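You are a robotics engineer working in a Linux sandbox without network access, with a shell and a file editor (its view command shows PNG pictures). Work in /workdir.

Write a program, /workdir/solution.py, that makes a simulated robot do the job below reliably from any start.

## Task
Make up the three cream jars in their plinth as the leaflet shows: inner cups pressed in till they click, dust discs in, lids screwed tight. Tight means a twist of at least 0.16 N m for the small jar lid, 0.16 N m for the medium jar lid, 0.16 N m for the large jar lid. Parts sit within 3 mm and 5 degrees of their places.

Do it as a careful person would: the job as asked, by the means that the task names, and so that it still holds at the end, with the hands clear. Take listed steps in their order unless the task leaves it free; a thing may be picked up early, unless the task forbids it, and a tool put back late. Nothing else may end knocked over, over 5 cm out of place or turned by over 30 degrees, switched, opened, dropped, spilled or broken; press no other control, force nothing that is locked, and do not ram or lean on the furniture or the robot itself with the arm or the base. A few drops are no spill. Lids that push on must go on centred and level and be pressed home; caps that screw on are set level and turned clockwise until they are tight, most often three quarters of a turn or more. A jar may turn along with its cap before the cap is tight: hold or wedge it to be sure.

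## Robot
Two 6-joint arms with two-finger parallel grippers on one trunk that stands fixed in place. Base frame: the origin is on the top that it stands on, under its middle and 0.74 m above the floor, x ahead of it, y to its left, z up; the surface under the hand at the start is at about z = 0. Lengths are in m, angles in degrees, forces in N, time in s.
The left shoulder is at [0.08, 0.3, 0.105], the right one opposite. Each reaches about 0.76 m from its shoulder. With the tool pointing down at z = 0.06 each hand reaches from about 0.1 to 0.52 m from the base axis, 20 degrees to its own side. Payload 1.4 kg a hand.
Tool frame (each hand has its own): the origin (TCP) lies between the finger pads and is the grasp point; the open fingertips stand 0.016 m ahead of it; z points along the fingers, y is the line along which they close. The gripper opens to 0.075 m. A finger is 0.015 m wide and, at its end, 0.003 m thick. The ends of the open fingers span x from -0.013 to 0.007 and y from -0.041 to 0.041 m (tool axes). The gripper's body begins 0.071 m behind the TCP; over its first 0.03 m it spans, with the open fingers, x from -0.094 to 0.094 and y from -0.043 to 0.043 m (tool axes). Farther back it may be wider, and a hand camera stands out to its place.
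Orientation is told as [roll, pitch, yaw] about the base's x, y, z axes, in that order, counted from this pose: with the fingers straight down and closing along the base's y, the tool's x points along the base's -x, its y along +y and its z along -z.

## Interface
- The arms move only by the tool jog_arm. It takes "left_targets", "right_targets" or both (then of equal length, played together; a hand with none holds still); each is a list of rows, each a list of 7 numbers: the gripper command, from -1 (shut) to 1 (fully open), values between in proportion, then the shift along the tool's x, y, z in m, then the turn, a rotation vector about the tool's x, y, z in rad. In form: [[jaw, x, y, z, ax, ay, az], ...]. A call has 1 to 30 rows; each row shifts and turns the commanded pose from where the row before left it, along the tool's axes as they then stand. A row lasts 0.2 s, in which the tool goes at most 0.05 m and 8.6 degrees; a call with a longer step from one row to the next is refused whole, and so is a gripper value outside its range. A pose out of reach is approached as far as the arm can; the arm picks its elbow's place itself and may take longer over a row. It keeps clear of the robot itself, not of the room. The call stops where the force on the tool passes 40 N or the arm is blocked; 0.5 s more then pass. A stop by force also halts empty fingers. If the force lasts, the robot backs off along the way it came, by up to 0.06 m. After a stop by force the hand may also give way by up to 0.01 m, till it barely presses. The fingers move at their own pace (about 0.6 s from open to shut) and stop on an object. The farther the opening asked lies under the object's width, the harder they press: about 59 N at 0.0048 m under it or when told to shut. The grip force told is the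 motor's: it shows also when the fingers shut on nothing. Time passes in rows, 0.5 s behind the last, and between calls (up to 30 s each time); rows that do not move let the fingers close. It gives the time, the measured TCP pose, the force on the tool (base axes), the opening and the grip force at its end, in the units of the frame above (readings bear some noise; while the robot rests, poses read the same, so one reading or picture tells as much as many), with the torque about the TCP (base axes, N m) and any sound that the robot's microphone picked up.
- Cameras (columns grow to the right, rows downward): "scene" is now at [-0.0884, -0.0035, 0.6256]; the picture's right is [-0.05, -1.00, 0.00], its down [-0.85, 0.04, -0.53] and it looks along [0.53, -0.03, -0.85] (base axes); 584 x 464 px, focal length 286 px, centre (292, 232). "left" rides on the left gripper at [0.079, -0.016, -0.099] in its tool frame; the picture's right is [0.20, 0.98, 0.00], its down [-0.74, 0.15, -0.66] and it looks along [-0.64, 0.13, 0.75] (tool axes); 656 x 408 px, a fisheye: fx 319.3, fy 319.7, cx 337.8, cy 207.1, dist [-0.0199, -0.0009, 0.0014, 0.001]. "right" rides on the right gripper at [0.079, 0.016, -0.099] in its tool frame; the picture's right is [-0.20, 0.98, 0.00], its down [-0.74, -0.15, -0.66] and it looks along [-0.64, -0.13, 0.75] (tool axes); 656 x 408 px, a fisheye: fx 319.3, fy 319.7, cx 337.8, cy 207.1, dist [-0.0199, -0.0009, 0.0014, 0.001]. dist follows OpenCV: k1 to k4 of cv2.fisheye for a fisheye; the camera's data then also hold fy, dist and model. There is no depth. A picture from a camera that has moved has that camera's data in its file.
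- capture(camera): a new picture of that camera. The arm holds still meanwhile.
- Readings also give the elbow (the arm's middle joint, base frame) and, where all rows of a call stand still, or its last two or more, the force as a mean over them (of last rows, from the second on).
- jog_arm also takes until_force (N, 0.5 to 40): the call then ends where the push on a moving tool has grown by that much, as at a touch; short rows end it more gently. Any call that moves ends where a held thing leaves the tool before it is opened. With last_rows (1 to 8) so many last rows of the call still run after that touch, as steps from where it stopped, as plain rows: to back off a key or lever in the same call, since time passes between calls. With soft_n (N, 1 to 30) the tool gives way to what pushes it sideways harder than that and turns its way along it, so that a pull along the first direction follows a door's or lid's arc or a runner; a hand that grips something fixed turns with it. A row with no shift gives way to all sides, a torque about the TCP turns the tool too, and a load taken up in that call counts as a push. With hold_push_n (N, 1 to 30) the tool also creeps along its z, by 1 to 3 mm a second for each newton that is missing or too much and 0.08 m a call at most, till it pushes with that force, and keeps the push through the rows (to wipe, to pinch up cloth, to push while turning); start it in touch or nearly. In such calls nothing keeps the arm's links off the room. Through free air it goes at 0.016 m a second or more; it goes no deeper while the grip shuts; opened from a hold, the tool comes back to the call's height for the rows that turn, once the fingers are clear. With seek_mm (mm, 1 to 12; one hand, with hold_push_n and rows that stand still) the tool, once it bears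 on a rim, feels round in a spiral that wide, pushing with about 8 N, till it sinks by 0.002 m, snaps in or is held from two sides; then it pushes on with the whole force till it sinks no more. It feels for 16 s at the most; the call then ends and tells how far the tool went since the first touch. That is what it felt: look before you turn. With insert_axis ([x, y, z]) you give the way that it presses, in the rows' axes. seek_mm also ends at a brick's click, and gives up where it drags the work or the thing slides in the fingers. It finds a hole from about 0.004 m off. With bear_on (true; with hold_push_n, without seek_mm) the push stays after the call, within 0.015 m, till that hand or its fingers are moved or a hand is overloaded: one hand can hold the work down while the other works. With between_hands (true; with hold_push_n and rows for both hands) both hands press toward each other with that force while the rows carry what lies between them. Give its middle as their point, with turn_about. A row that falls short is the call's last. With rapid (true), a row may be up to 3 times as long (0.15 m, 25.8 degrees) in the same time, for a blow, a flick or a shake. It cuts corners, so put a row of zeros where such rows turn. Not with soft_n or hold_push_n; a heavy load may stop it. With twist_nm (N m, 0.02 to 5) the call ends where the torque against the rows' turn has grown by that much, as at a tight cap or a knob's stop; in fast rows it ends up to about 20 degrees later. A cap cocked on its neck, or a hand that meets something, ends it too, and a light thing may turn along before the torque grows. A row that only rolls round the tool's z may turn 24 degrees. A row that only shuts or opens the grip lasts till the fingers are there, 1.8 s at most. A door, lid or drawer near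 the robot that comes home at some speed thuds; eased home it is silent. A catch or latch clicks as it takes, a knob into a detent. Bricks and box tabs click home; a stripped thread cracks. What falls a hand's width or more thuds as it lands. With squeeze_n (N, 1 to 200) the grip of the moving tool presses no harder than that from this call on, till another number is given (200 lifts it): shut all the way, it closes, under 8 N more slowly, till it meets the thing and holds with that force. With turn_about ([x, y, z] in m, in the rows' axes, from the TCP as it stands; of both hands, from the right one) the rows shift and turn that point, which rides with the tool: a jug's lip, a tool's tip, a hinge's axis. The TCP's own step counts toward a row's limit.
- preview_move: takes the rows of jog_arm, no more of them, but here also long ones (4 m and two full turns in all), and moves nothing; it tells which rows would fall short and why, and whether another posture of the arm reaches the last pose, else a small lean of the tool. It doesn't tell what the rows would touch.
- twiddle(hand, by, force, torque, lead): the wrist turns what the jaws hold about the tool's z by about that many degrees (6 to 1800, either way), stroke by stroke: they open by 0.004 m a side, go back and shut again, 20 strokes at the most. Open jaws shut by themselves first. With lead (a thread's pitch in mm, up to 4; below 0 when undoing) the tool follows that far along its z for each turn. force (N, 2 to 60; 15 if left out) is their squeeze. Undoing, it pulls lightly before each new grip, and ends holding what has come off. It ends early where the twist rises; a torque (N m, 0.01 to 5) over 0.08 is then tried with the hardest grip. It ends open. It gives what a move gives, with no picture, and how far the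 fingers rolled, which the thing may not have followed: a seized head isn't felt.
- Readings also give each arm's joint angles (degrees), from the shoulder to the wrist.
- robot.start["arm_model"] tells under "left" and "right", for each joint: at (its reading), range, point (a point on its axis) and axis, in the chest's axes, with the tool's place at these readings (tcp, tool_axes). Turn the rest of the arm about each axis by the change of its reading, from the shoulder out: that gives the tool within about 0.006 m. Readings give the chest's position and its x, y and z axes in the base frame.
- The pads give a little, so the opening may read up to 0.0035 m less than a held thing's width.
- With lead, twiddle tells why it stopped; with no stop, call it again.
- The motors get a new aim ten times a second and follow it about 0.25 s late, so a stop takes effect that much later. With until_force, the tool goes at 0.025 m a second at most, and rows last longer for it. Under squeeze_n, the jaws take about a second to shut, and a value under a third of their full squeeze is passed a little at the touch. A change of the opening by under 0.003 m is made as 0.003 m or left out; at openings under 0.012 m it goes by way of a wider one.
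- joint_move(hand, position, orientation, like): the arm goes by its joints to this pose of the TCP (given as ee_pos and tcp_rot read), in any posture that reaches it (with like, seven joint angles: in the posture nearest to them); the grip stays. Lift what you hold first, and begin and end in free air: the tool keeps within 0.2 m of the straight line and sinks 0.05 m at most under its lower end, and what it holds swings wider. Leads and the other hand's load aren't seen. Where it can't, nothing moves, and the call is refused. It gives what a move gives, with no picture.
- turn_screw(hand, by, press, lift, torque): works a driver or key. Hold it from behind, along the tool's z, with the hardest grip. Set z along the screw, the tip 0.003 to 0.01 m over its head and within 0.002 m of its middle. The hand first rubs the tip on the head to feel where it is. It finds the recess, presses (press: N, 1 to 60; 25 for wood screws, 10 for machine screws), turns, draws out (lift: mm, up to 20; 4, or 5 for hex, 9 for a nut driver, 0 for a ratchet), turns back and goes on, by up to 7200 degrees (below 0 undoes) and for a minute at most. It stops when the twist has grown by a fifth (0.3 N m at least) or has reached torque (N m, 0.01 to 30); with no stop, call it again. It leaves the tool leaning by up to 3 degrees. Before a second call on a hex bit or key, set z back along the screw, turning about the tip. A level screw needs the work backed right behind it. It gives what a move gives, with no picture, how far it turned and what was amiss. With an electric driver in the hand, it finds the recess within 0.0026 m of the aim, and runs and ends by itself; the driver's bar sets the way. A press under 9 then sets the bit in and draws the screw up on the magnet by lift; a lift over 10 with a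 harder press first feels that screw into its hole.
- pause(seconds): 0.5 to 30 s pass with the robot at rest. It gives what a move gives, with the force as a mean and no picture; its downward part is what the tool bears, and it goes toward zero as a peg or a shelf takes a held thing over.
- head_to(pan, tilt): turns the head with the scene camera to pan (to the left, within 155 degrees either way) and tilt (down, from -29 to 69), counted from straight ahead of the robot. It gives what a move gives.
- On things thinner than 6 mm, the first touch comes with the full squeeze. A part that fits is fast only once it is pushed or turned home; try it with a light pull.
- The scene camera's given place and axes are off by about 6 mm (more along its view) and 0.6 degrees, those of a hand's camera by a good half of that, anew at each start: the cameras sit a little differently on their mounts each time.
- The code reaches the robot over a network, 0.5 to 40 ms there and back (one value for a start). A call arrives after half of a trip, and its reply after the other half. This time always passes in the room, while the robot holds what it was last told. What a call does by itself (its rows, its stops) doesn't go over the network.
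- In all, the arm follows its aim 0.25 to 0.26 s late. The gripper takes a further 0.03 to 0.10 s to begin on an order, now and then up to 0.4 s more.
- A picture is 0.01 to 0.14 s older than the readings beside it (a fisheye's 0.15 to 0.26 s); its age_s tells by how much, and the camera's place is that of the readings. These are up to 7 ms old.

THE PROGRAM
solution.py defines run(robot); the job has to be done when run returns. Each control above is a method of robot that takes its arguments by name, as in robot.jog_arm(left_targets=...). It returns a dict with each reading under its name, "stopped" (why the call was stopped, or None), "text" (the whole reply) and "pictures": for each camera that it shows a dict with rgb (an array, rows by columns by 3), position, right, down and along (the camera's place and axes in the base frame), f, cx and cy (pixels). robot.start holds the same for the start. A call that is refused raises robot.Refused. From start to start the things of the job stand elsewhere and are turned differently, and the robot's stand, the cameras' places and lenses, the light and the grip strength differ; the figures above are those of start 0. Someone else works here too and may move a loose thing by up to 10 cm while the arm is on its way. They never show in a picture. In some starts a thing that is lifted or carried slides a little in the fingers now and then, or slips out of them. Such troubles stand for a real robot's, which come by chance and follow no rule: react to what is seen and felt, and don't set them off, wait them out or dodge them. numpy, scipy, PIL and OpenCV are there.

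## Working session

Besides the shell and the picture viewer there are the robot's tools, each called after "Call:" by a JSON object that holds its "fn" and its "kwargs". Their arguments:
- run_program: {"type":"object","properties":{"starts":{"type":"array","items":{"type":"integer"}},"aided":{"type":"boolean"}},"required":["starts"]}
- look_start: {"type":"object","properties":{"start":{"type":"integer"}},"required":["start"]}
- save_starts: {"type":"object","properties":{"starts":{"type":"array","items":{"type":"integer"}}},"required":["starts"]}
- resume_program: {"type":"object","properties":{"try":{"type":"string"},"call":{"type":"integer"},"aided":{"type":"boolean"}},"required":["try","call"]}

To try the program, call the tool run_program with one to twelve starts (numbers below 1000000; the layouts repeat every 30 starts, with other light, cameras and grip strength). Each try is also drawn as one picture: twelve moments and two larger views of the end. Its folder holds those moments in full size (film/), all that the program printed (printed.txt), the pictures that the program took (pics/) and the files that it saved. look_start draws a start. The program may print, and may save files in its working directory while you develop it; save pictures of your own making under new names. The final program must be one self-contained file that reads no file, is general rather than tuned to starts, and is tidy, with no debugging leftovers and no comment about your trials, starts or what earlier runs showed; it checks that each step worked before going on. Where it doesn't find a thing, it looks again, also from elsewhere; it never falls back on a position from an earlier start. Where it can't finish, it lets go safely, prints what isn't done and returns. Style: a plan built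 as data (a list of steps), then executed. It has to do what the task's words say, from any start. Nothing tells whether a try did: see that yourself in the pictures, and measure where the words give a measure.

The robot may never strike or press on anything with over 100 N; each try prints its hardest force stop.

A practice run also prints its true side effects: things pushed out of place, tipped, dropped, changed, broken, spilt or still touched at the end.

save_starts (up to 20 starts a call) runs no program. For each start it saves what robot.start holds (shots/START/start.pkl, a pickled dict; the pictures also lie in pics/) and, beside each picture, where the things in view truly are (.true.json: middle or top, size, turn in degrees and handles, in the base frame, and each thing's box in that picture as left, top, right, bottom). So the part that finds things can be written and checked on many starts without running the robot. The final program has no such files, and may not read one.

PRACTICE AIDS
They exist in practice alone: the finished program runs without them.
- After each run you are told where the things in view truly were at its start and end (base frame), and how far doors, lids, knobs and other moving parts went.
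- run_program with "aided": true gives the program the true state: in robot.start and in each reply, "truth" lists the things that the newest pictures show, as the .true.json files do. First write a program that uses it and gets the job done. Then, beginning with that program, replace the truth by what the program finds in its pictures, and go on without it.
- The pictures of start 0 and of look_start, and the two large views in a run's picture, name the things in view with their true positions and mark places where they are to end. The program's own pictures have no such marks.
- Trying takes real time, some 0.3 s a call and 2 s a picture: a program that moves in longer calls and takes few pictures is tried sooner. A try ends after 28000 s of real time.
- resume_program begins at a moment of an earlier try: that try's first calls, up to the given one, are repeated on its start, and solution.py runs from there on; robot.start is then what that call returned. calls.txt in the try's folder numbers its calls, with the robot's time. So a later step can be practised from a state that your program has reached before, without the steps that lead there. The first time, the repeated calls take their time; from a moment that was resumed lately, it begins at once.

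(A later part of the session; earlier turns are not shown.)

Call:
{"fn": "run_program", "kwargs": {"starts": [13,14,17,18,20,21,23,25,26,27,29,43], "aided": true}}

```text
start 13: the program ran to its end; ended at 1304 s after 1053 calls; force stops 0; side effects: none; picture: runs/027_start13/film.png
truly, at the start (base frame, m): small outer jar middle [0.212, 0.164, 0.027], turned 155.0 degrees; small dust disc middle [0.211, -0.149, 0.016], turned -100.0 degrees; medium outer jar middle [0.307, 0.195, 0.03], turned 176.0 degrees; medium dust disc middle [0.39, -0.206, 0.016], turned 19.0 degrees; large outer jar middle [0.256, 0.312, 0.031], turned 148.0 degrees; large dust disc middle [0.384, 0.097, 0.016], turned -86.0 degrees; small inner cup middle [0.162, 0.102, 0.025], turned -155.0 degrees; small jar lid middle [0.195, -0.232, 0.021], turned -160.0 degrees; medium inner cup middle [0.06, -0.12, 0.02], turned -121.0 degrees; medium jar lid middle [0.285, -0.281, 0.021], turned -90.0 degrees; large inner cup middle [0.146, -0.073, 0.027], turned 29.0 degrees; large jar lid middle [0.394, -0.338, 0.021], turned 75.0 degrees; teal t-shirt middle [0.397, 0.518, 0.044], its own corners (two of the hem, then the upper outer ends) [[0.303, 0.509, 0.004], [0.407, 0.537, 0.002], [0.316, 0.389, 0.012], [0.328, 0.577, 0.001]], the middle of its top edge [0.507, 0.485, 0.004], 12% lying open; jar plinth middle [0.293, -0.005, 0.02], turned -90.0 degrees; cream jar leaflet middle [0.555, -0.005, 0.133], turned -90.0 degrees; kit board middle [0.295, -0.005, 0.004], turned -90.0 degrees
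truly, at the end (base frame, m): small outer jar middle [0.298, 0.079, 0.041], turned 179.0 degrees; medium outer jar middle [0.298, 0.003, 0.044], turned 90.0 degrees; medium dust disc middle [0.298, 0.003, 0.069], turned 61.0 degrees; large outer jar middle [0.298, -0.081, 0.045], turned 89.0 degrees; large dust disc middle [0.298, -0.081, 0.072], turned 48.0 degrees; small jar lid middle [0.298, 0.079, 0.064], turned -179.0 degrees; medium inner cup middle [0.298, 0.003, 0.047], turned -71.0 degrees; medium jar lid middle [0.298, 0.003, 0.069], turned -130.0 degrees; large inner cup middle [0.298, -0.081, 0.049], turned 44.0 degrees; large jar lid middle [0.298, -0.081, 0.072], turned 43.0 degrees; teal t-shirt middle [0.397, 0.518, 0.044], its own corners (two of the hem, then the upper outer ends) [[0.303, 0.509, 0.004], [0.407, 0.537, 0.002], [0.316, 0.389, 0.012], [0.328, 0.577, 0.001]], the middle of its top edge [0.507, 0.485, 0.004], 12% lying open
put in the large outer jar: it slipped out of the fingers
All three jars are made up.
calls 1053 time 1304 real 1474

start 14: the program ran to its end; ended at 1055 s after 874 calls; force stops 0; side effects: none; picture: runs/027_start14/film.png
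truly, at the start (base frame, m): small outer jar middle [0.215, 0.369, 0.027], turned -70.0 degrees; small dust disc middle [0.235, 0.064, 0.016], turned 150.0 degrees; medium outer jar middle [0.437, 0.364, 0.03], turned 113.0 degrees; medium dust disc middle [0.454, 0.14, 0.016], turned -174.0 degrees; large outer jar middle [0.264, 0.459, 0.031], turned 139.0 degrees; large dust disc middle [0.393, -0.063, 0.016], turned 177.0 degrees; small inner cup middle [0.219, 0.239, 0.025], turned 33.0 degrees; small jar lid middle [0.234, -0.181, 0.021], turned -76.0 degrees; medium inner cup middle [0.137, 0.071, 0.02], turned 61.0 degrees; medium jar lid middle [0.322, -0.119, 0.021], turned -172.0 degrees; large inner cup middle [0.145, -0.096, 0.021], turned 157.0 degrees; large jar lid middle [0.455, -0.143, 0.021], turned 37.0 degrees; jar plinth middle [0.343, 0.145, 0.02], turned -90.0 degrees; kit board middle [0.345, 0.145, 0.004], turned -90.0 degrees; cream jar leaflet middle [0.608, 0.169, 0.133], turned -89.0 degrees; teal t-shirt middle [0.447, 0.668, 0.044], its own corners (two of the hem, then the upper outer ends) [[0.353, 0.659, 0.004], [0.457, 0.687, 0.002], [0.366, 0.539, 0.012], [0.378, 0.727, 0.001]], the middle of its top edge [0.557, 0.635, 0.004], 12% lying open
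truly, at the end (base frame, m): small outer jar middle [0.348, 0.229, 0.041], turned 180.0 degrees; medium outer jar middle [0.348, 0.153, 0.044], turned 0.0 degrees; large outer jar middle [0.347, 0.069, 0.045], turned 90.0 degrees; small jar lid middle [0.348, 0.229, 0.064], turned 142.0 degrees; medium jar lid middle [0.348, 0.153, 0.069], turned 47.0 degrees; large jar lid middle [0.347, 0.069, 0.072], turned 28.0 degrees; teal t-shirt middle [0.447, 0.668, 0.044], its own corners (two of the hem, then the upper outer ends) [[0.353, 0.659, 0.004], [0.457, 0.687, 0.002], [0.366, 0.539, 0.012], [0.378, 0.727, 0.001]], the middle of its top edge [0.557, 0.635, 0.004], 12% lying open; jar plinth middle [0.343, 0.145, 0.02], turned -90.0 degrees; kit board middle [0.345, 0.145, 0.004], turned -90.0 degrees
All three jars are made up.
calls 874 time 1055 real 1299

start 17: the program ran to its end; ended at 1236 s after 1025 calls; force stops 0; side effects: none; picture: runs/027_start17/film.png
truly, at the start (base frame, m): small outer jar middle [0.265, 0.315, 0.027], turned 99.0 degrees; small dust disc middle [0.091, -0.018, 0.008], turned 82.0 degrees; medium outer jar middle [0.442, 0.226, 0.03], turned -120.0 degrees; medium dust disc middle [0.33, -0.174, 0.016], turned -45.0 degrees; large outer jar middle [0.294, 0.403, 0.028], turned -112.0 degrees; large dust disc middle [0.443, 0.065, 0.016], turned 115.0 degrees; small inner cup middle [0.243, 0.167, 0.025], turned -60.0 degrees; small jar lid middle [0.244, -0.256, 0.021], turned 26.0 degrees; medium inner cup middle [0.161, 0.025, 0.02], turned 177.0 degrees; medium jar lid middle [0.328, -0.342, 0.013], turned 83.0 degrees; large inner cup middle [0.122, -0.143, 0.021], turned 135.0 degrees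; large jar lid middle [0.467, -0.309, 0.017], turned 2.0 degrees; jar plinth middle [0.343, 0.045, 0.02], turned -90.0 degrees; kit board middle [0.345, 0.045, 0.004], turned -90.0 degrees; teal t-shirt middle [0.447, 0.568, 0.044], its own corners (two of the hem, then the upper outer ends) [[0.353, 0.559, 0.004], [0.457, 0.587, 0.002], [0.366, 0.439, 0.012], [0.378, 0.627, 0.001]], the middle of its top edge [0.557, 0.535, 0.004], 12% lying open; cream jar leaflet middle [0.609, 0.003, 0.133], turned -87.0 degrees
truly, at the end (base frame, m): small outer jar middle [0.348, 0.128, 0.041], turned 90.0 degrees; medium outer jar middle [0.348, 0.053, 0.044], turned 179.0 degrees; large outer jar middle [0.348, -0.032, 0.045], turned 90.0 degrees; large dust disc middle [0.348, -0.032, 0.072], turned -127.0 degrees; small jar lid middle [0.348, 0.128, 0.064], turned -4.0 degrees; medium jar lid middle [0.348, 0.053, 0.069], turned 73.0 degrees; large inner cup middle [0.348, -0.032, 0.049], turned 74.0 degrees; large jar lid middle [0.348, -0.032, 0.072], turned -27.0 degrees; teal t-shirt middle [0.447, 0.568, 0.044], its own corners (two of the hem, then the upper outer ends) [[0.353, 0.559, 0.004], [0.457, 0.587, 0.002], [0.366, 0.439, 0.012], [0.378, 0.627, 0.001]], the middle of its top edge [0.557, 0.535, 0.004], 12% lying open
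All three jars are made up.
calls 1025 time 1236 real 1479

start 18: the program ran to its end; ended at 1126 s after 894 calls; force stops 0; side effects: none; picture: runs/027_start18/film.png
truly, at the start (base frame, m): small outer jar middle [0.221, 0.12, 0.027], turned -62.0 degrees; small dust disc middle [0.245, -0.276, 0.016], turned -171.0 degrees; medium outer jar middle [0.402, 0.132, 0.03], turned 179.0 degrees; medium dust disc middle [0.445, -0.243, 0.016], turned 46.0 degrees; large outer jar middle [0.239, 0.263, 0.031], turned 86.0 degrees; large dust disc middle [0.466, -0.098, 0.016], turned 170.0 degrees; small inner cup middle [0.212, 0.036, 0.025], turned -145.0 degrees; small jar lid middle [0.246, -0.399, 0.018], turned 80.0 degrees; medium inner cup middle [0.135, -0.057, 0.02], turned -36.0 degrees; medium jar lid middle [0.335, -0.436, 0.013], turned 60.0 degrees; large inner cup middle [0.235, -0.209, 0.029], turned 106.0 degrees; large jar lid middle [0.421, -0.399, 0.019], turned -74.0 degrees; teal t-shirt middle [0.447, 0.468, 0.044], its own corners (two of the hem, then the upper outer ends) [[0.353, 0.459, 0.004], [0.457, 0.487, 0.002], [0.366, 0.339, 0.012], [0.378, 0.527, 0.001]], the middle of its top edge [0.557, 0.435, 0.004], 12% lying open; jar plinth middle [0.343, -0.055, 0.02], turned -90.0 degrees; kit board middle [0.345, -0.055, 0.004], turned -90.0 degrees; cream jar leaflet middle [0.615, -0.041, 0.133], turned -91.0 degrees
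truly, at the end (base frame, m): small outer jar middle [0.348, 0.029, 0.041], turned -1.0 degrees; medium outer jar middle [0.348, -0.047, 0.044], turned -1.0 degrees; medium dust disc middle [0.348, -0.047, 0.069], turned 35.0 degrees; large outer jar middle [0.348, -0.132, 0.045], turned -90.0 degrees; large dust disc middle [0.347, -0.132, 0.072], turned -152.0 degrees; small jar lid middle [0.348, 0.029, 0.064], turned 88.0 degrees; medium inner cup middle [0.348, -0.047, 0.047], turned -106.0 degrees; medium jar lid middle [0.348, -0.047, 0.069], turned 49.0 degrees; large inner cup middle [0.348, -0.132, 0.049], turned 109.0 degrees; large jar lid middle [0.348, -0.132, 0.072], turned -94.0 degrees; teal t-shirt middle [0.447, 0.468, 0.044], its own corners (two of the hem, then the upper outer ends) [[0.353, 0.459, 0.004], [0.457, 0.487, 0.002], [0.366, 0.339, 0.012], [0.378, 0.527, 0.001]], the middle of its top edge [0.557, 0.435, 0.004], 12% lying open
All three jars are made up.
calls 894 time 1126 real 1337

start 20: the program ran to its end; ended at 1241 s after 1016 calls; force stops 0; side effects: none; picture: runs/027_start20/film.png
truly, at the start (base frame, m): small outer jar middle [0.303, 0.217, 0.027], turned 170.0 degrees; small dust disc middle [0.122, -0.035, 0.008], turned -36.0 degrees; medium outer jar middle [0.456, -0.025, 0.03], turned -41.0 degrees; medium dust disc middle [0.447, 0.117, 0.016], turned 92.0 degrees; large outer jar middle [0.292, 0.328, 0.031], turned 49.0 degrees; large dust disc middle [0.421, -0.155, 0.016], turned -38.0 degrees; small inner cup middle [0.216, 0.133, 0.025], turned -168.0 degrees; small jar lid middle [0.235, -0.263, 0.021], turned 163.0 degrees; medium inner cup middle [0.111, 0.07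, 0.02], turned -91.0 degrees; medium jar lid middle [0.517, -0.31, 0.013], turned -139.0 degrees; large inner cup middle [0.193, -0.115, 0.026], turned 16.0 degrees; large jar lid middle [0.398, -0.34, 0.013], turned -118.0 degrees; jar plinth middle [0.343, 0.045, 0.02], turned -90.0 degrees; kit board middle [0.345, 0.045, 0.004], turned -90.0 degrees; teal t-shirt middle [0.447, 0.568, 0.044], its own corners (two of the hem, then the upper outer ends) [[0.353, 0.559, 0.004], [0.457, 0.587, 0.002], [0.366, 0.439, 0.012], [0.378, 0.627, 0.001]], the middle of its top edge [0.557, 0.535, 0.004], 12% lying open; cream jar leaflet middle [0.613, 0.013, 0.133], turned -91.0 degrees
truly, at the end (base frame, m): small outer jar middle [0.348, 0.129, 0.041], turned 179.0 degrees; medium outer jar middle [0.348, 0.053, 0.044], turned -1.0 degrees; large outer jar middle [0.348, -0.031, 0.045], turned -91.0 degrees; large dust disc middle [0.348, -0.031, 0.072], turned -33.0 degrees; small jar lid middle [0.348, 0.129, 0.064], turned 154.0 degrees; medium jar lid middle [0.348, 0.053, 0.069], turned -141.0 degrees; large inner cup middle [0.348, -0.031, 0.049], turned 112.0 degrees; large jar lid middle [0.348, -0.031, 0.072], turned -138.0 degrees; teal t-shirt middle [0.447, 0.568, 0.044], its own corners (two of the hem, then the upper outer ends) [[0.353, 0.559, 0.004], [0.457, 0.587, 0.002], [0.366, 0.439, 0.012], [0.378, 0.627, 0.001]], the middle of its top edge [0.557, 0.535, 0.004], 12% lying open
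All three jars are made up.
calls 1016 time 1241 real 1441

start 21: the program ran to its end; ended at 1171 s after 940 calls; force stops 0; side effects: none; picture: runs/027_start21/film.png
truly, at the start (base frame, m): small outer jar middle [0.188, 0.158, 0.024], turned 128.0 degrees; small dust disc middle [0.217, -0.067, 0.016], turned -60.0 degrees; medium outer jar middle [0.443, 0.149, 0.03], turned -124.0 degrees; medium dust disc middle [0.427, -0.178, 0.016], turned 57.0 degrees; large outer jar middle [0.298, 0.171, 0.031], turned 26.0 degrees; large dust disc middle [0.428, -0.26, 0.016], turned -166.0 degrees; small inner cup middle [0.252, 0.063, 0.025], turned 167.0 degrees; small jar lid middle [0.216, -0.319, 0.021], turned -137.0 degrees; medium inner cup middle [0.152, -0.009, 0.02], turned 133.0 degrees; medium jar lid middle [0.326, -0.371, 0.021], turned -172.0 degrees; large inner cup middle [0.145, -0.141, 0.021], turned -51.0 degrees; large jar lid middle [0.497, -0.394, 0.017], turned -6.0 degrees; teal t-shirt middle [0.447, 0.468, 0.044], its own corners (two of the hem, then the upper outer ends) [[0.353, 0.459, 0.004], [0.457, 0.487, 0.002], [0.366, 0.339, 0.012], [0.378, 0.527, 0.001]], the middle of its top edge [0.557, 0.435, 0.004], 12% lying open; jar plinth middle [0.343, -0.055, 0.02], turned -90.0 degrees; kit board middle [0.345, -0.055, 0.004], turned -90.0 degrees; cream jar leaflet middle [0.599, -0.059, 0.133], turned -89.0 degrees
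truly, at the end (base frame, m): small outer jar middle [0.348, 0.029, 0.041], turned 180.0 degrees; small dust disc middle [0.348, 0.028, 0.064], turned -31.0 degrees; medium outer jar middle [0.348, -0.047, 0.044], turned 180.0 degrees; medium dust disc middle [0.348, -0.047, 0.069], turned 41.0 degrees; large outer jar middle [0.348, -0.131, 0.045], turned -90.0 degrees; large dust disc middle [0.347, -0.131, 0.072], turned -148.0 degrees; small inner cup middle [0.348, 0.029, 0.045], turned 167.0 degrees; small jar lid middle [0.348, 0.029, 0.064], turned -136.0 degrees; medium inner cup middle [0.348, -0.047, 0.047], turned 134.0 degrees; medium jar lid middle [0.348, -0.047, 0.069], turned 170.0 degrees; large inner cup middle [0.348, -0.131, 0.049], turned -81.0 degrees; large jar lid middle [0.348, -0.131, 0.072], turned -137.0 degrees; teal t-shirt middle [0.447, 0.468, 0.044], its own corners (two of the hem, then the upper outer ends) [[0.353, 0.459, 0.004], [0.457, 0.487, 0.002], [0.366, 0.339, 0.012], [0.378, 0.527, 0.001]], the middle of its top edge [0.557, 0.435, 0.004], 12% lying open
All three jars are made up.
calls 940 time 1171 real 1437

start 23: the program ran to its end; ended at 1162 s after 955 calls; force stops 0; side effects: none; picture: runs/027_start23/film.png
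truly, at the start (base frame, m): small outer jar middle [0.288, 0.301, 0.023], turned 63.0 degrees; small dust disc middle [0.198, -0.216, 0.013], turned 119.0 degrees; medium outer jar middle [0.412, 0.13, 0.03], turned -110.0 degrees; medium dust disc middle [0.429, -0.079, 0.016], turned 86.0 degrees; large outer jar middle [0.191, 0.178, 0.029], turned -88.0 degrees; large dust disc middle [0.419, -0.245, 0.016], turned 54.0 degrees; small inner cup middle [0.251, 0.07, 0.025], turned -5.0 degrees; small jar lid middle [0.259, -0.369, 0.021], turned 82.0 degrees; medium inner cup middle [0.121, -0.081, 0.02], turned 61.0 degrees; medium jar lid middle [0.326, -0.29, 0.021], turned -177.0 degrees; large inner cup middle [0.212, -0.027, 0.029], turned -46.0 degrees; large jar lid middle [0.392, -0.478, 0.013], turned -117.0 degrees; teal t-shirt middle [0.447, 0.468, 0.044], its own corners (two of the hem, then the upper outer ends) [[0.353, 0.459, 0.004], [0.457, 0.487, 0.002], [0.366, 0.339, 0.012], [0.378, 0.527, 0.001]], the middle of its top edge [0.557, 0.435, 0.004], 12% lying open; jar plinth middle [0.343, -0.055, 0.02], turned -90.0 degrees; kit board middle [0.345, -0.055, 0.004], turned -90.0 degrees; cream jar leaflet middle [0.614, -0.076, 0.133], turned -90.0 degrees
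truly, at the end (base frame, m): small outer jar middle [0.348, 0.029, 0.041], turned -1.0 degrees; medium outer jar middle [0.348, -0.047, 0.044], turned 179.0 degrees; medium dust disc middle [0.348, -0.047, 0.069], turned -10.0 degrees; large outer jar middle [0.348, -0.131, 0.045], turned -91.0 degrees; large dust disc middle [0.347, -0.132, 0.072], turned 21.0 degrees; small jar lid middle [0.348, 0.029, 0.064], turned 92.0 degrees; medium inner cup middle [0.348, -0.047, 0.047], turned -39.0 degrees; medium jar lid middle [0.348, -0.047, 0.069], turned -123.0 degrees; large inner cup middle [0.348, -0.131, 0.049], turned -91.0 degrees; large jar lid middle [0.348, -0.131, 0.072], turned -138.0 degrees; teal t-shirt middle [0.447, 0.468, 0.044], its own corners (two of the hem, then the upper outer ends) [[0.353, 0.459, 0.004], [0.457, 0.487, 0.002], [0.366, 0.339, 0.012], [0.378, 0.527, 0.001]], the middle of its top edge [0.557, 0.435, 0.004], 12% lying open
put on the medium jar lid: it has slid askew in the fingers
All three jars are made up.
calls 955 time 1162 real 1417

start 25: the program ran to its end; ended at 1214 s after 1009 calls; force stops 0; side effects: none; picture: runs/027_start25/film.png
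truly, at the start (base frame, m): small outer jar middle [0.191, 0.183, 0.024], turned -156.0 degrees; small dust disc middle [0.134, -0.088, 0.008], turned 137.0 degrees; medium outer jar middle [0.436, 0.091, 0.03], turned 30.0 degrees; medium dust disc middle [0.331, -0.243, 0.016], turned 0.0 degrees; large outer jar middle [0.322, 0.263, 0.031], turned -168.0 degrees; large dust disc middle [0.407, -0.243, 0.016], turned 0.0 degrees; small inner cup middle [0.206, 0.055, 0.025], turned 36.0 degrees; small jar lid middle [0.266, -0.402, 0.018], turned 95.0 degrees; medium inner cup middle [0.24, -0.204, 0.028], turned 3.0 degrees; medium jar lid middle [0.524, -0.373, 0.013], turned 163.0 degrees; large inner cup middle [0.242, -0.06, 0.029], turned -51.0 degrees; large jar lid middle [0.365, -0.412, 0.017], turned 157.0 degrees; teal t-shirt middle [0.447, 0.468, 0.044], its own corners (two of the hem, then the upper outer ends) [[0.353, 0.459, 0.004], [0.457, 0.487, 0.002], [0.366, 0.339, 0.012], [0.378, 0.527, 0.001]], the middle of its top edge [0.557, 0.435, 0.004], 12% lying open; jar plinth middle [0.343, -0.055, 0.02], turned -90.0 degrees; kit board middle [0.345, -0.055, 0.004], turned -90.0 degrees; cream jar leaflet middle [0.599, -0.037, 0.133], turned -90.0 degrees
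truly, at the end (base frame, m): small outer jar middle [0.348, 0.029, 0.041], turned 180.0 degrees; medium outer jar middle [0.348, -0.047, 0.044], turned -91.0 degrees; medium dust disc middle [0.348, -0.048, 0.069], turned 39.0 degrees; large outer jar middle [0.347, -0.131, 0.045], turned 0.0 degrees; large dust disc middle [0.347, -0.131, 0.072], turned 28.0 degrees; small jar lid middle [0.348, 0.029, 0.064], turned 119.0 degrees; medium inner cup middle [0.348, -0.047, 0.047], turned 63.0 degrees; medium jar lid middle [0.348, -0.047, 0.069], turned -179.0 degrees; large inner cup middle [0.347, -0.131, 0.049], turned -63.0 degrees; large jar lid middle [0.347, -0.131, 0.072], turned 125.0 degrees; teal t-shirt middle [0.447, 0.468, 0.044], its own corners (two of the hem, then the upper outer ends) [[0.353, 0.459, 0.004], [0.457, 0.487, 0.002], [0.366, 0.339, 0.012], [0.378, 0.527, 0.001]], the middle of its top edge [0.557, 0.435, 0.004], 12% lying open
put in the medium outer jar: it slipped out of the fingers
All three jars are made up.
calls 1009 time 1214 real 1422

start 26: the program ran to its end; ended at 1272 s after 1013 calls; force stops 0; side effects: none; picture: runs/027_start26/film.png
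truly, at the start (base frame, m): small outer jar middle [0.151, 0.208, 0.019], turned -146.0 degrees; small dust disc middle [0.155, -0.145, 0.008], turned -107.0 degrees; medium outer jar middle [0.451, 0.252, 0.03], turned -74.0 degrees; medium dust disc middle [0.457, -0.173, 0.016], turned -41.0 degrees; large outer jar middle [0.283, 0.316, 0.031], turned -10.0 degrees; large dust disc middle [0.435, -0.003, 0.016], turned 79.0 degrees; small inner cup middle [0.253, 0.171, 0.025], turned -27.0 degrees; small jar lid middle [0.218, -0.219, 0.021], turned 54.0 degrees; medium inner cup middle [0.208, 0.059, 0.028], turned -159.0 degrees; medium jar lid middle [0.35, -0.236, 0.021], turned 86.0 degrees; large inner cup middle [0.123, 0.02, 0.021], turned -89.0 degrees; large jar lid middle [0.455, -0.275, 0.021], turned 2.0 degrees; jar plinth middle [0.343, 0.045, 0.02], turned -90.0 degrees; kit board middle [0.345, 0.045, 0.004], turned -90.0 degrees; teal t-shirt middle [0.447, 0.568, 0.044], its own corners (two of the hem, then the upper outer ends) [[0.353, 0.559, 0.004], [0.457, 0.587, 0.002], [0.366, 0.439, 0.012], [0.378, 0.627, 0.001]], the middle of its top edge [0.557, 0.535, 0.004], 12% lying open; cream jar leaflet middle [0.606, 0.056, 0.133], turned -88.0 degrees
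truly, at the end (base frame, m): small outer jar middle [0.348, 0.129, 0.041], turned 180.0 degrees; medium outer jar middle [0.349, 0.053, 0.044], turned 0.0 degrees; large outer jar middle [0.348, -0.031, 0.045], turned -91.0 degrees; large dust disc middle [0.347, -0.031, 0.072], turned 60.0 degrees; small jar lid middle [0.348, 0.129, 0.064], turned 1.0 degrees; medium jar lid middle [0.349, 0.053, 0.069], turned 87.0 degrees; large inner cup middle [0.348, -0.031, 0.049], turned 129.0 degrees; large jar lid middle [0.348, -0.031, 0.072], turned -39.0 degrees; teal t-shirt middle [0.447, 0.568, 0.044], its own corners (two of the hem, then the upper outer ends) [[0.353, 0.559, 0.004], [0.457, 0.587, 0.002], [0.366, 0.439, 0.012], [0.378, 0.627, 0.001]], the middle of its top edge [0.557, 0.535, 0.004], 12% lying open
All three jars are made up.
calls 1013 time 1272 real 1491

start 27: the program ran to its end; ended at 1207 s after 968 calls; force stops 0; side effects: none; picture: runs/027_start27/film.png
truly, at the start (base frame, m): small outer jar middle [0.251, 0.276, 0.027], turned 108.0 degrees; small dust disc middle [0.126, -0.033, 0.008], turned -123.0 degrees; medium outer jar middle [0.46, 0.257, 0.03], turned -180.0 degrees; medium dust disc middle [0.448, -0.136, 0.016], turned -146.0 degrees; large outer jar middle [0.268, 0.4, 0.028], turned 3.0 degrees; large dust disc middle [0.426, 0.058, 0.016], turned -3.0 degrees; small inner cup middle [0.242, 0.191, 0.025], turned 65.0 degrees; small jar lid middle [0.297, -0.275, 0.021], turned 70.0 degrees; medium inner cup middle [0.142, 0.054, 0.02], turned -73.0 degrees; medium jar lid middle [0.454, -0.351, 0.013], turned -101.0 degrees; large inner cup middle [0.234, -0.174, 0.029], turned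 -129.0 degrees; large jar lid middle [0.377, -0.279, 0.021], turned -91.0 degrees; jar plinth middle [0.343, 0.045, 0.02], turned -90.0 degrees; kit board middle [0.345, 0.045, 0.004], turned -90.0 degrees; teal t-shirt middle [0.447, 0.568, 0.044], its own corners (two of the hem, then the upper outer ends) [[0.353, 0.559, 0.004], [0.457, 0.587, 0.002], [0.366, 0.439, 0.012], [0.378, 0.627, 0.001]], the middle of its top edge [0.557, 0.535, 0.004], 12% lying open; cream jar leaflet middle [0.616, 0.1, 0.133], turned -90.0 degrees
truly, at the end (base frame, m): small outer jar middle [0.348, 0.129, 0.041], turned 89.0 degrees; medium outer jar middle [0.348, 0.053, 0.044], turned -91.0 degrees; large outer jar middle [0.348, -0.031, 0.045], turned -90.0 degrees; large dust disc middle [0.348, -0.031, 0.072], turned -130.0 degrees; small jar lid middle [0.348, 0.129, 0.064], turned 59.0 degrees; medium jar lid middle [0.348, 0.053, 0.069], turned -60.0 degrees; large inner cup middle [0.348, -0.031, 0.049], turned -71.0 degrees; large jar lid middle [0.348, -0.031, 0.072], turned -122.0 degrees; teal t-shirt middle [0.447, 0.568, 0.044], its own corners (two of the hem, then the upper outer ends) [[0.353, 0.559, 0.004], [0.457, 0.587, 0.002], [0.366, 0.439, 0.012], [0.378, 0.627, 0.001]], the middle of its top edge [0.557, 0.535, 0.004], 12% lying open
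All three jars are made up.
calls 968 time 1207 real 1455

start 29: the program ran to its end; ended at 1253 s after 1013 calls; force stops 0; side effects: none; picture: runs/027_start29/film.png
truly, at the start (base frame, m): small outer jar middle [0.367, 0.229, 0.027], turned 100.0 degrees; small dust disc middle [0.104, -0.091, 0.008], turned -49.0 degrees; medium outer jar middle [0.437, 0.141, 0.03], turned 177.0 degrees; medium dust disc middle [0.444, -0.273, 0.016], turned 55.0 degrees; large outer jar middle [0.281, 0.247, 0.031], turned -177.0 degrees; large dust disc middle [0.457, -0.185, 0.016], turned -174.0 degrees; small inner cup middle [0.232, 0.014, 0.025], turned -134.0 degrees; small jar lid middle [0.257, -0.327, 0.021], turned -90.0 degrees; medium inner cup middle [0.122, -0.028, 0.02], turned -74.0 degrees; medium jar lid middle [0.338, -0.287, 0.021], turned 9.0 degrees; large inner cup middle [0.182, -0.142, 0.021], turned -25.0 degrees; large jar lid middle [0.414, -0.384, 0.021], turned -116.0 degrees; teal t-shirt middle [0.447, 0.468, 0.044], its own corners (two of the hem, then the upper outer ends) [[0.353, 0.459, 0.004], [0.457, 0.487, 0.002], [0.366, 0.339, 0.012], [0.378, 0.527, 0.001]], the middle of its top edge [0.557, 0.435, 0.004], 12% lying open; jar plinth middle [0.343, -0.055, 0.02], turned -90.0 degrees; kit board middle [0.345, -0.055, 0.004], turned -90.0 degrees; cream jar leaflet middle [0.605, -0.051, 0.133], turned -91.0 degrees
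truly, at the end (base frame, m): small outer jar middle [0.348, 0.029, 0.041], turned 89.0 degrees; small dust disc middle [0.348, 0.029, 0.064], turned 11.0 degrees; medium outer jar middle [0.348, -0.047, 0.044], turned -1.0 degrees; medium dust disc middle [0.348, -0.047, 0.069], turned 38.0 degrees; large outer jar middle [0.348, -0.131, 0.045], turned -1.0 degrees; large dust disc middle [0.347, -0.131, 0.072], turned -152.0 degrees; small inner cup middle [0.348, 0.029, 0.045], turned -86.0 degrees; small jar lid middle [0.348, 0.029, 0.064], turned -113.0 degrees; medium inner cup middle [0.348, -0.047, 0.047], turned -99.0 degrees; medium jar lid middle [0.348, -0.047, 0.069], turned -31.0 degrees; large inner cup middle [0.348, -0.131, 0.049], turned -55.0 degrees; large jar lid middle [0.348, -0.131, 0.072], turned -147.0 degrees; teal t-shirt middle [0.447, 0.468, 0.044], its own corners (two of the hem, then the upper outer ends) [[0.353, 0.459, 0.004], [0.457, 0.487, 0.002], [0.366, 0.339, 0.012], [0.378, 0.527, 0.001]], the middle of its top edge [0.557, 0.435, 0.004], 12% lying open
put in the small dust disc: it has slid askew in the fingers
All three jars are made up.
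calls 1013 time 1253 real 1488

start 43: the program ran to its end; ended at 1577 s after 1135 calls; force stops 0; side effects: none; picture: runs/027_start43/film.png
truly, at the start (base frame, m): small outer jar middle [0.212, 0.164, 0.027], turned 155.0 degrees; small dust disc middle [0.211, -0.149, 0.016], turned -100.0 degrees; medium outer jar middle [0.307, 0.195, 0.03], turned 176.0 degrees; medium dust disc middle [0.39, -0.206, 0.016], turned 19.0 degrees; large outer jar middle [0.256, 0.312, 0.031], turned 148.0 degrees; large dust disc middle [0.384, 0.097, 0.016], turned -86.0 degrees; small inner cup middle [0.162, 0.102, 0.025], turned -155.0 degrees; small jar lid middle [0.195, -0.232, 0.021], turned -160.0 degrees; medium inner cup middle [0.06, -0.12, 0.02], turned -121.0 degrees; medium jar lid middle [0.285, -0.281, 0.021], turned -90.0 degrees; large inner cup middle [0.146, -0.073, 0.027], turned 29.0 degrees; large jar lid middle [0.394, -0.338, 0.021], turned 75.0 degrees; teal t-shirt middle [0.397, 0.518, 0.044], its own corners (two of the hem, then the upper outer ends) [[0.303, 0.509, 0.004], [0.407, 0.537, 0.002], [0.316, 0.389, 0.012], [0.328, 0.577, 0.001]], the middle of its top edge [0.507, 0.485, 0.004], 12% lying open; jar plinth middle [0.293, -0.005, 0.02], turned -90.0 degrees; cream jar leaflet middle [0.555, -0.005, 0.133], turned -90.0 degrees; kit board middle [0.295, -0.005, 0.004], turned -90.0 degrees
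truly, at the end (base frame, m): small outer jar middle [0.298, 0.079, 0.041], turned 179.0 degrees; medium outer jar middle [0.298, 0.003, 0.044], turned 89.0 degrees; medium dust disc middle [0.298, 0.003, 0.069], turned 45.0 degrees; large outer jar middle [0.298, -0.081, 0.045], turned 89.0 degrees; large dust disc middle [0.298, -0.081, 0.072], turned -123.0 degrees; small jar lid middle [0.298, 0.079, 0.064], turned -121.0 degrees; medium inner cup middle [0.298, 0.003, 0.047], turned 7.0 degrees; medium jar lid middle [0.298, 0.003, 0.069], turned -111.0 degrees; large inner cup middle [0.298, -0.081, 0.049], turned 27.0 degrees; large jar lid middle [0.298, -0.081, 0.072], turned 44.0 degrees; teal t-shirt middle [0.397, 0.518, 0.044], its own corners (two of the hem, then the upper outer ends) [[0.303, 0.509, 0.004], [0.407, 0.537, 0.002], [0.316, 0.389, 0.012], [0.328, 0.577, 0.001]], the middle of its top edge [0.507, 0.485, 0.004], 12% lying open
put in the medium outer jar: it slipped out of the fingers
put in the medium outer jar: it slipped out of the fingers
put in the medium inner cup: it is nowhere to be seen
All three jars are made up.
calls 1135 time 1576 real 1714
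```

```bash
cd /workdir && cp -r src bak/src_05 && ls && wc -l src/*.py && cat build.py && ls runs | tail -15
```

```text
bak
build.py
dev
ov.py
ov2.py
pics
runs
shots
solution.py
src
start0
   103 src/a_math.py
   269 src/b_shapes.py
   186 src/c_vision.py
   287 src/d_arm.py
   122 src/e_bench.py
   206 src/f_search.py
   246 src/g_moves.py
   200 src/h_grasps.py
   269 src/i_cell.py
   315 src/j_steps.py
  2203 total
"build.py [dev]: joins src/*.py into solution.py; dev appends the tracing wrapper"
import sys,glob,re
parts=[re.sub(r'^from [a-z]_\w+ import \*\n','\n',open(f).read()).strip('\n') for f in sorted(glob.glob('/workdir/src/?_*.py'))]
text='\n\n\n'.join(parts)+'\n'
if len(sys.argv)>1: text+='\n\n'+open('/workdir/dev/trace.py').read()
open('/workdir/solution.py','w').write(text);compile(text,'solution.py','exec');print(text.count('\n'),'lines')
026_start4
026_start8
026_start9
027_start13
027_start14
027_start17
027_start18
027_start20
027_start21
027_start23
027_start25
027_start26
027_start27
027_start29
027_start43
```

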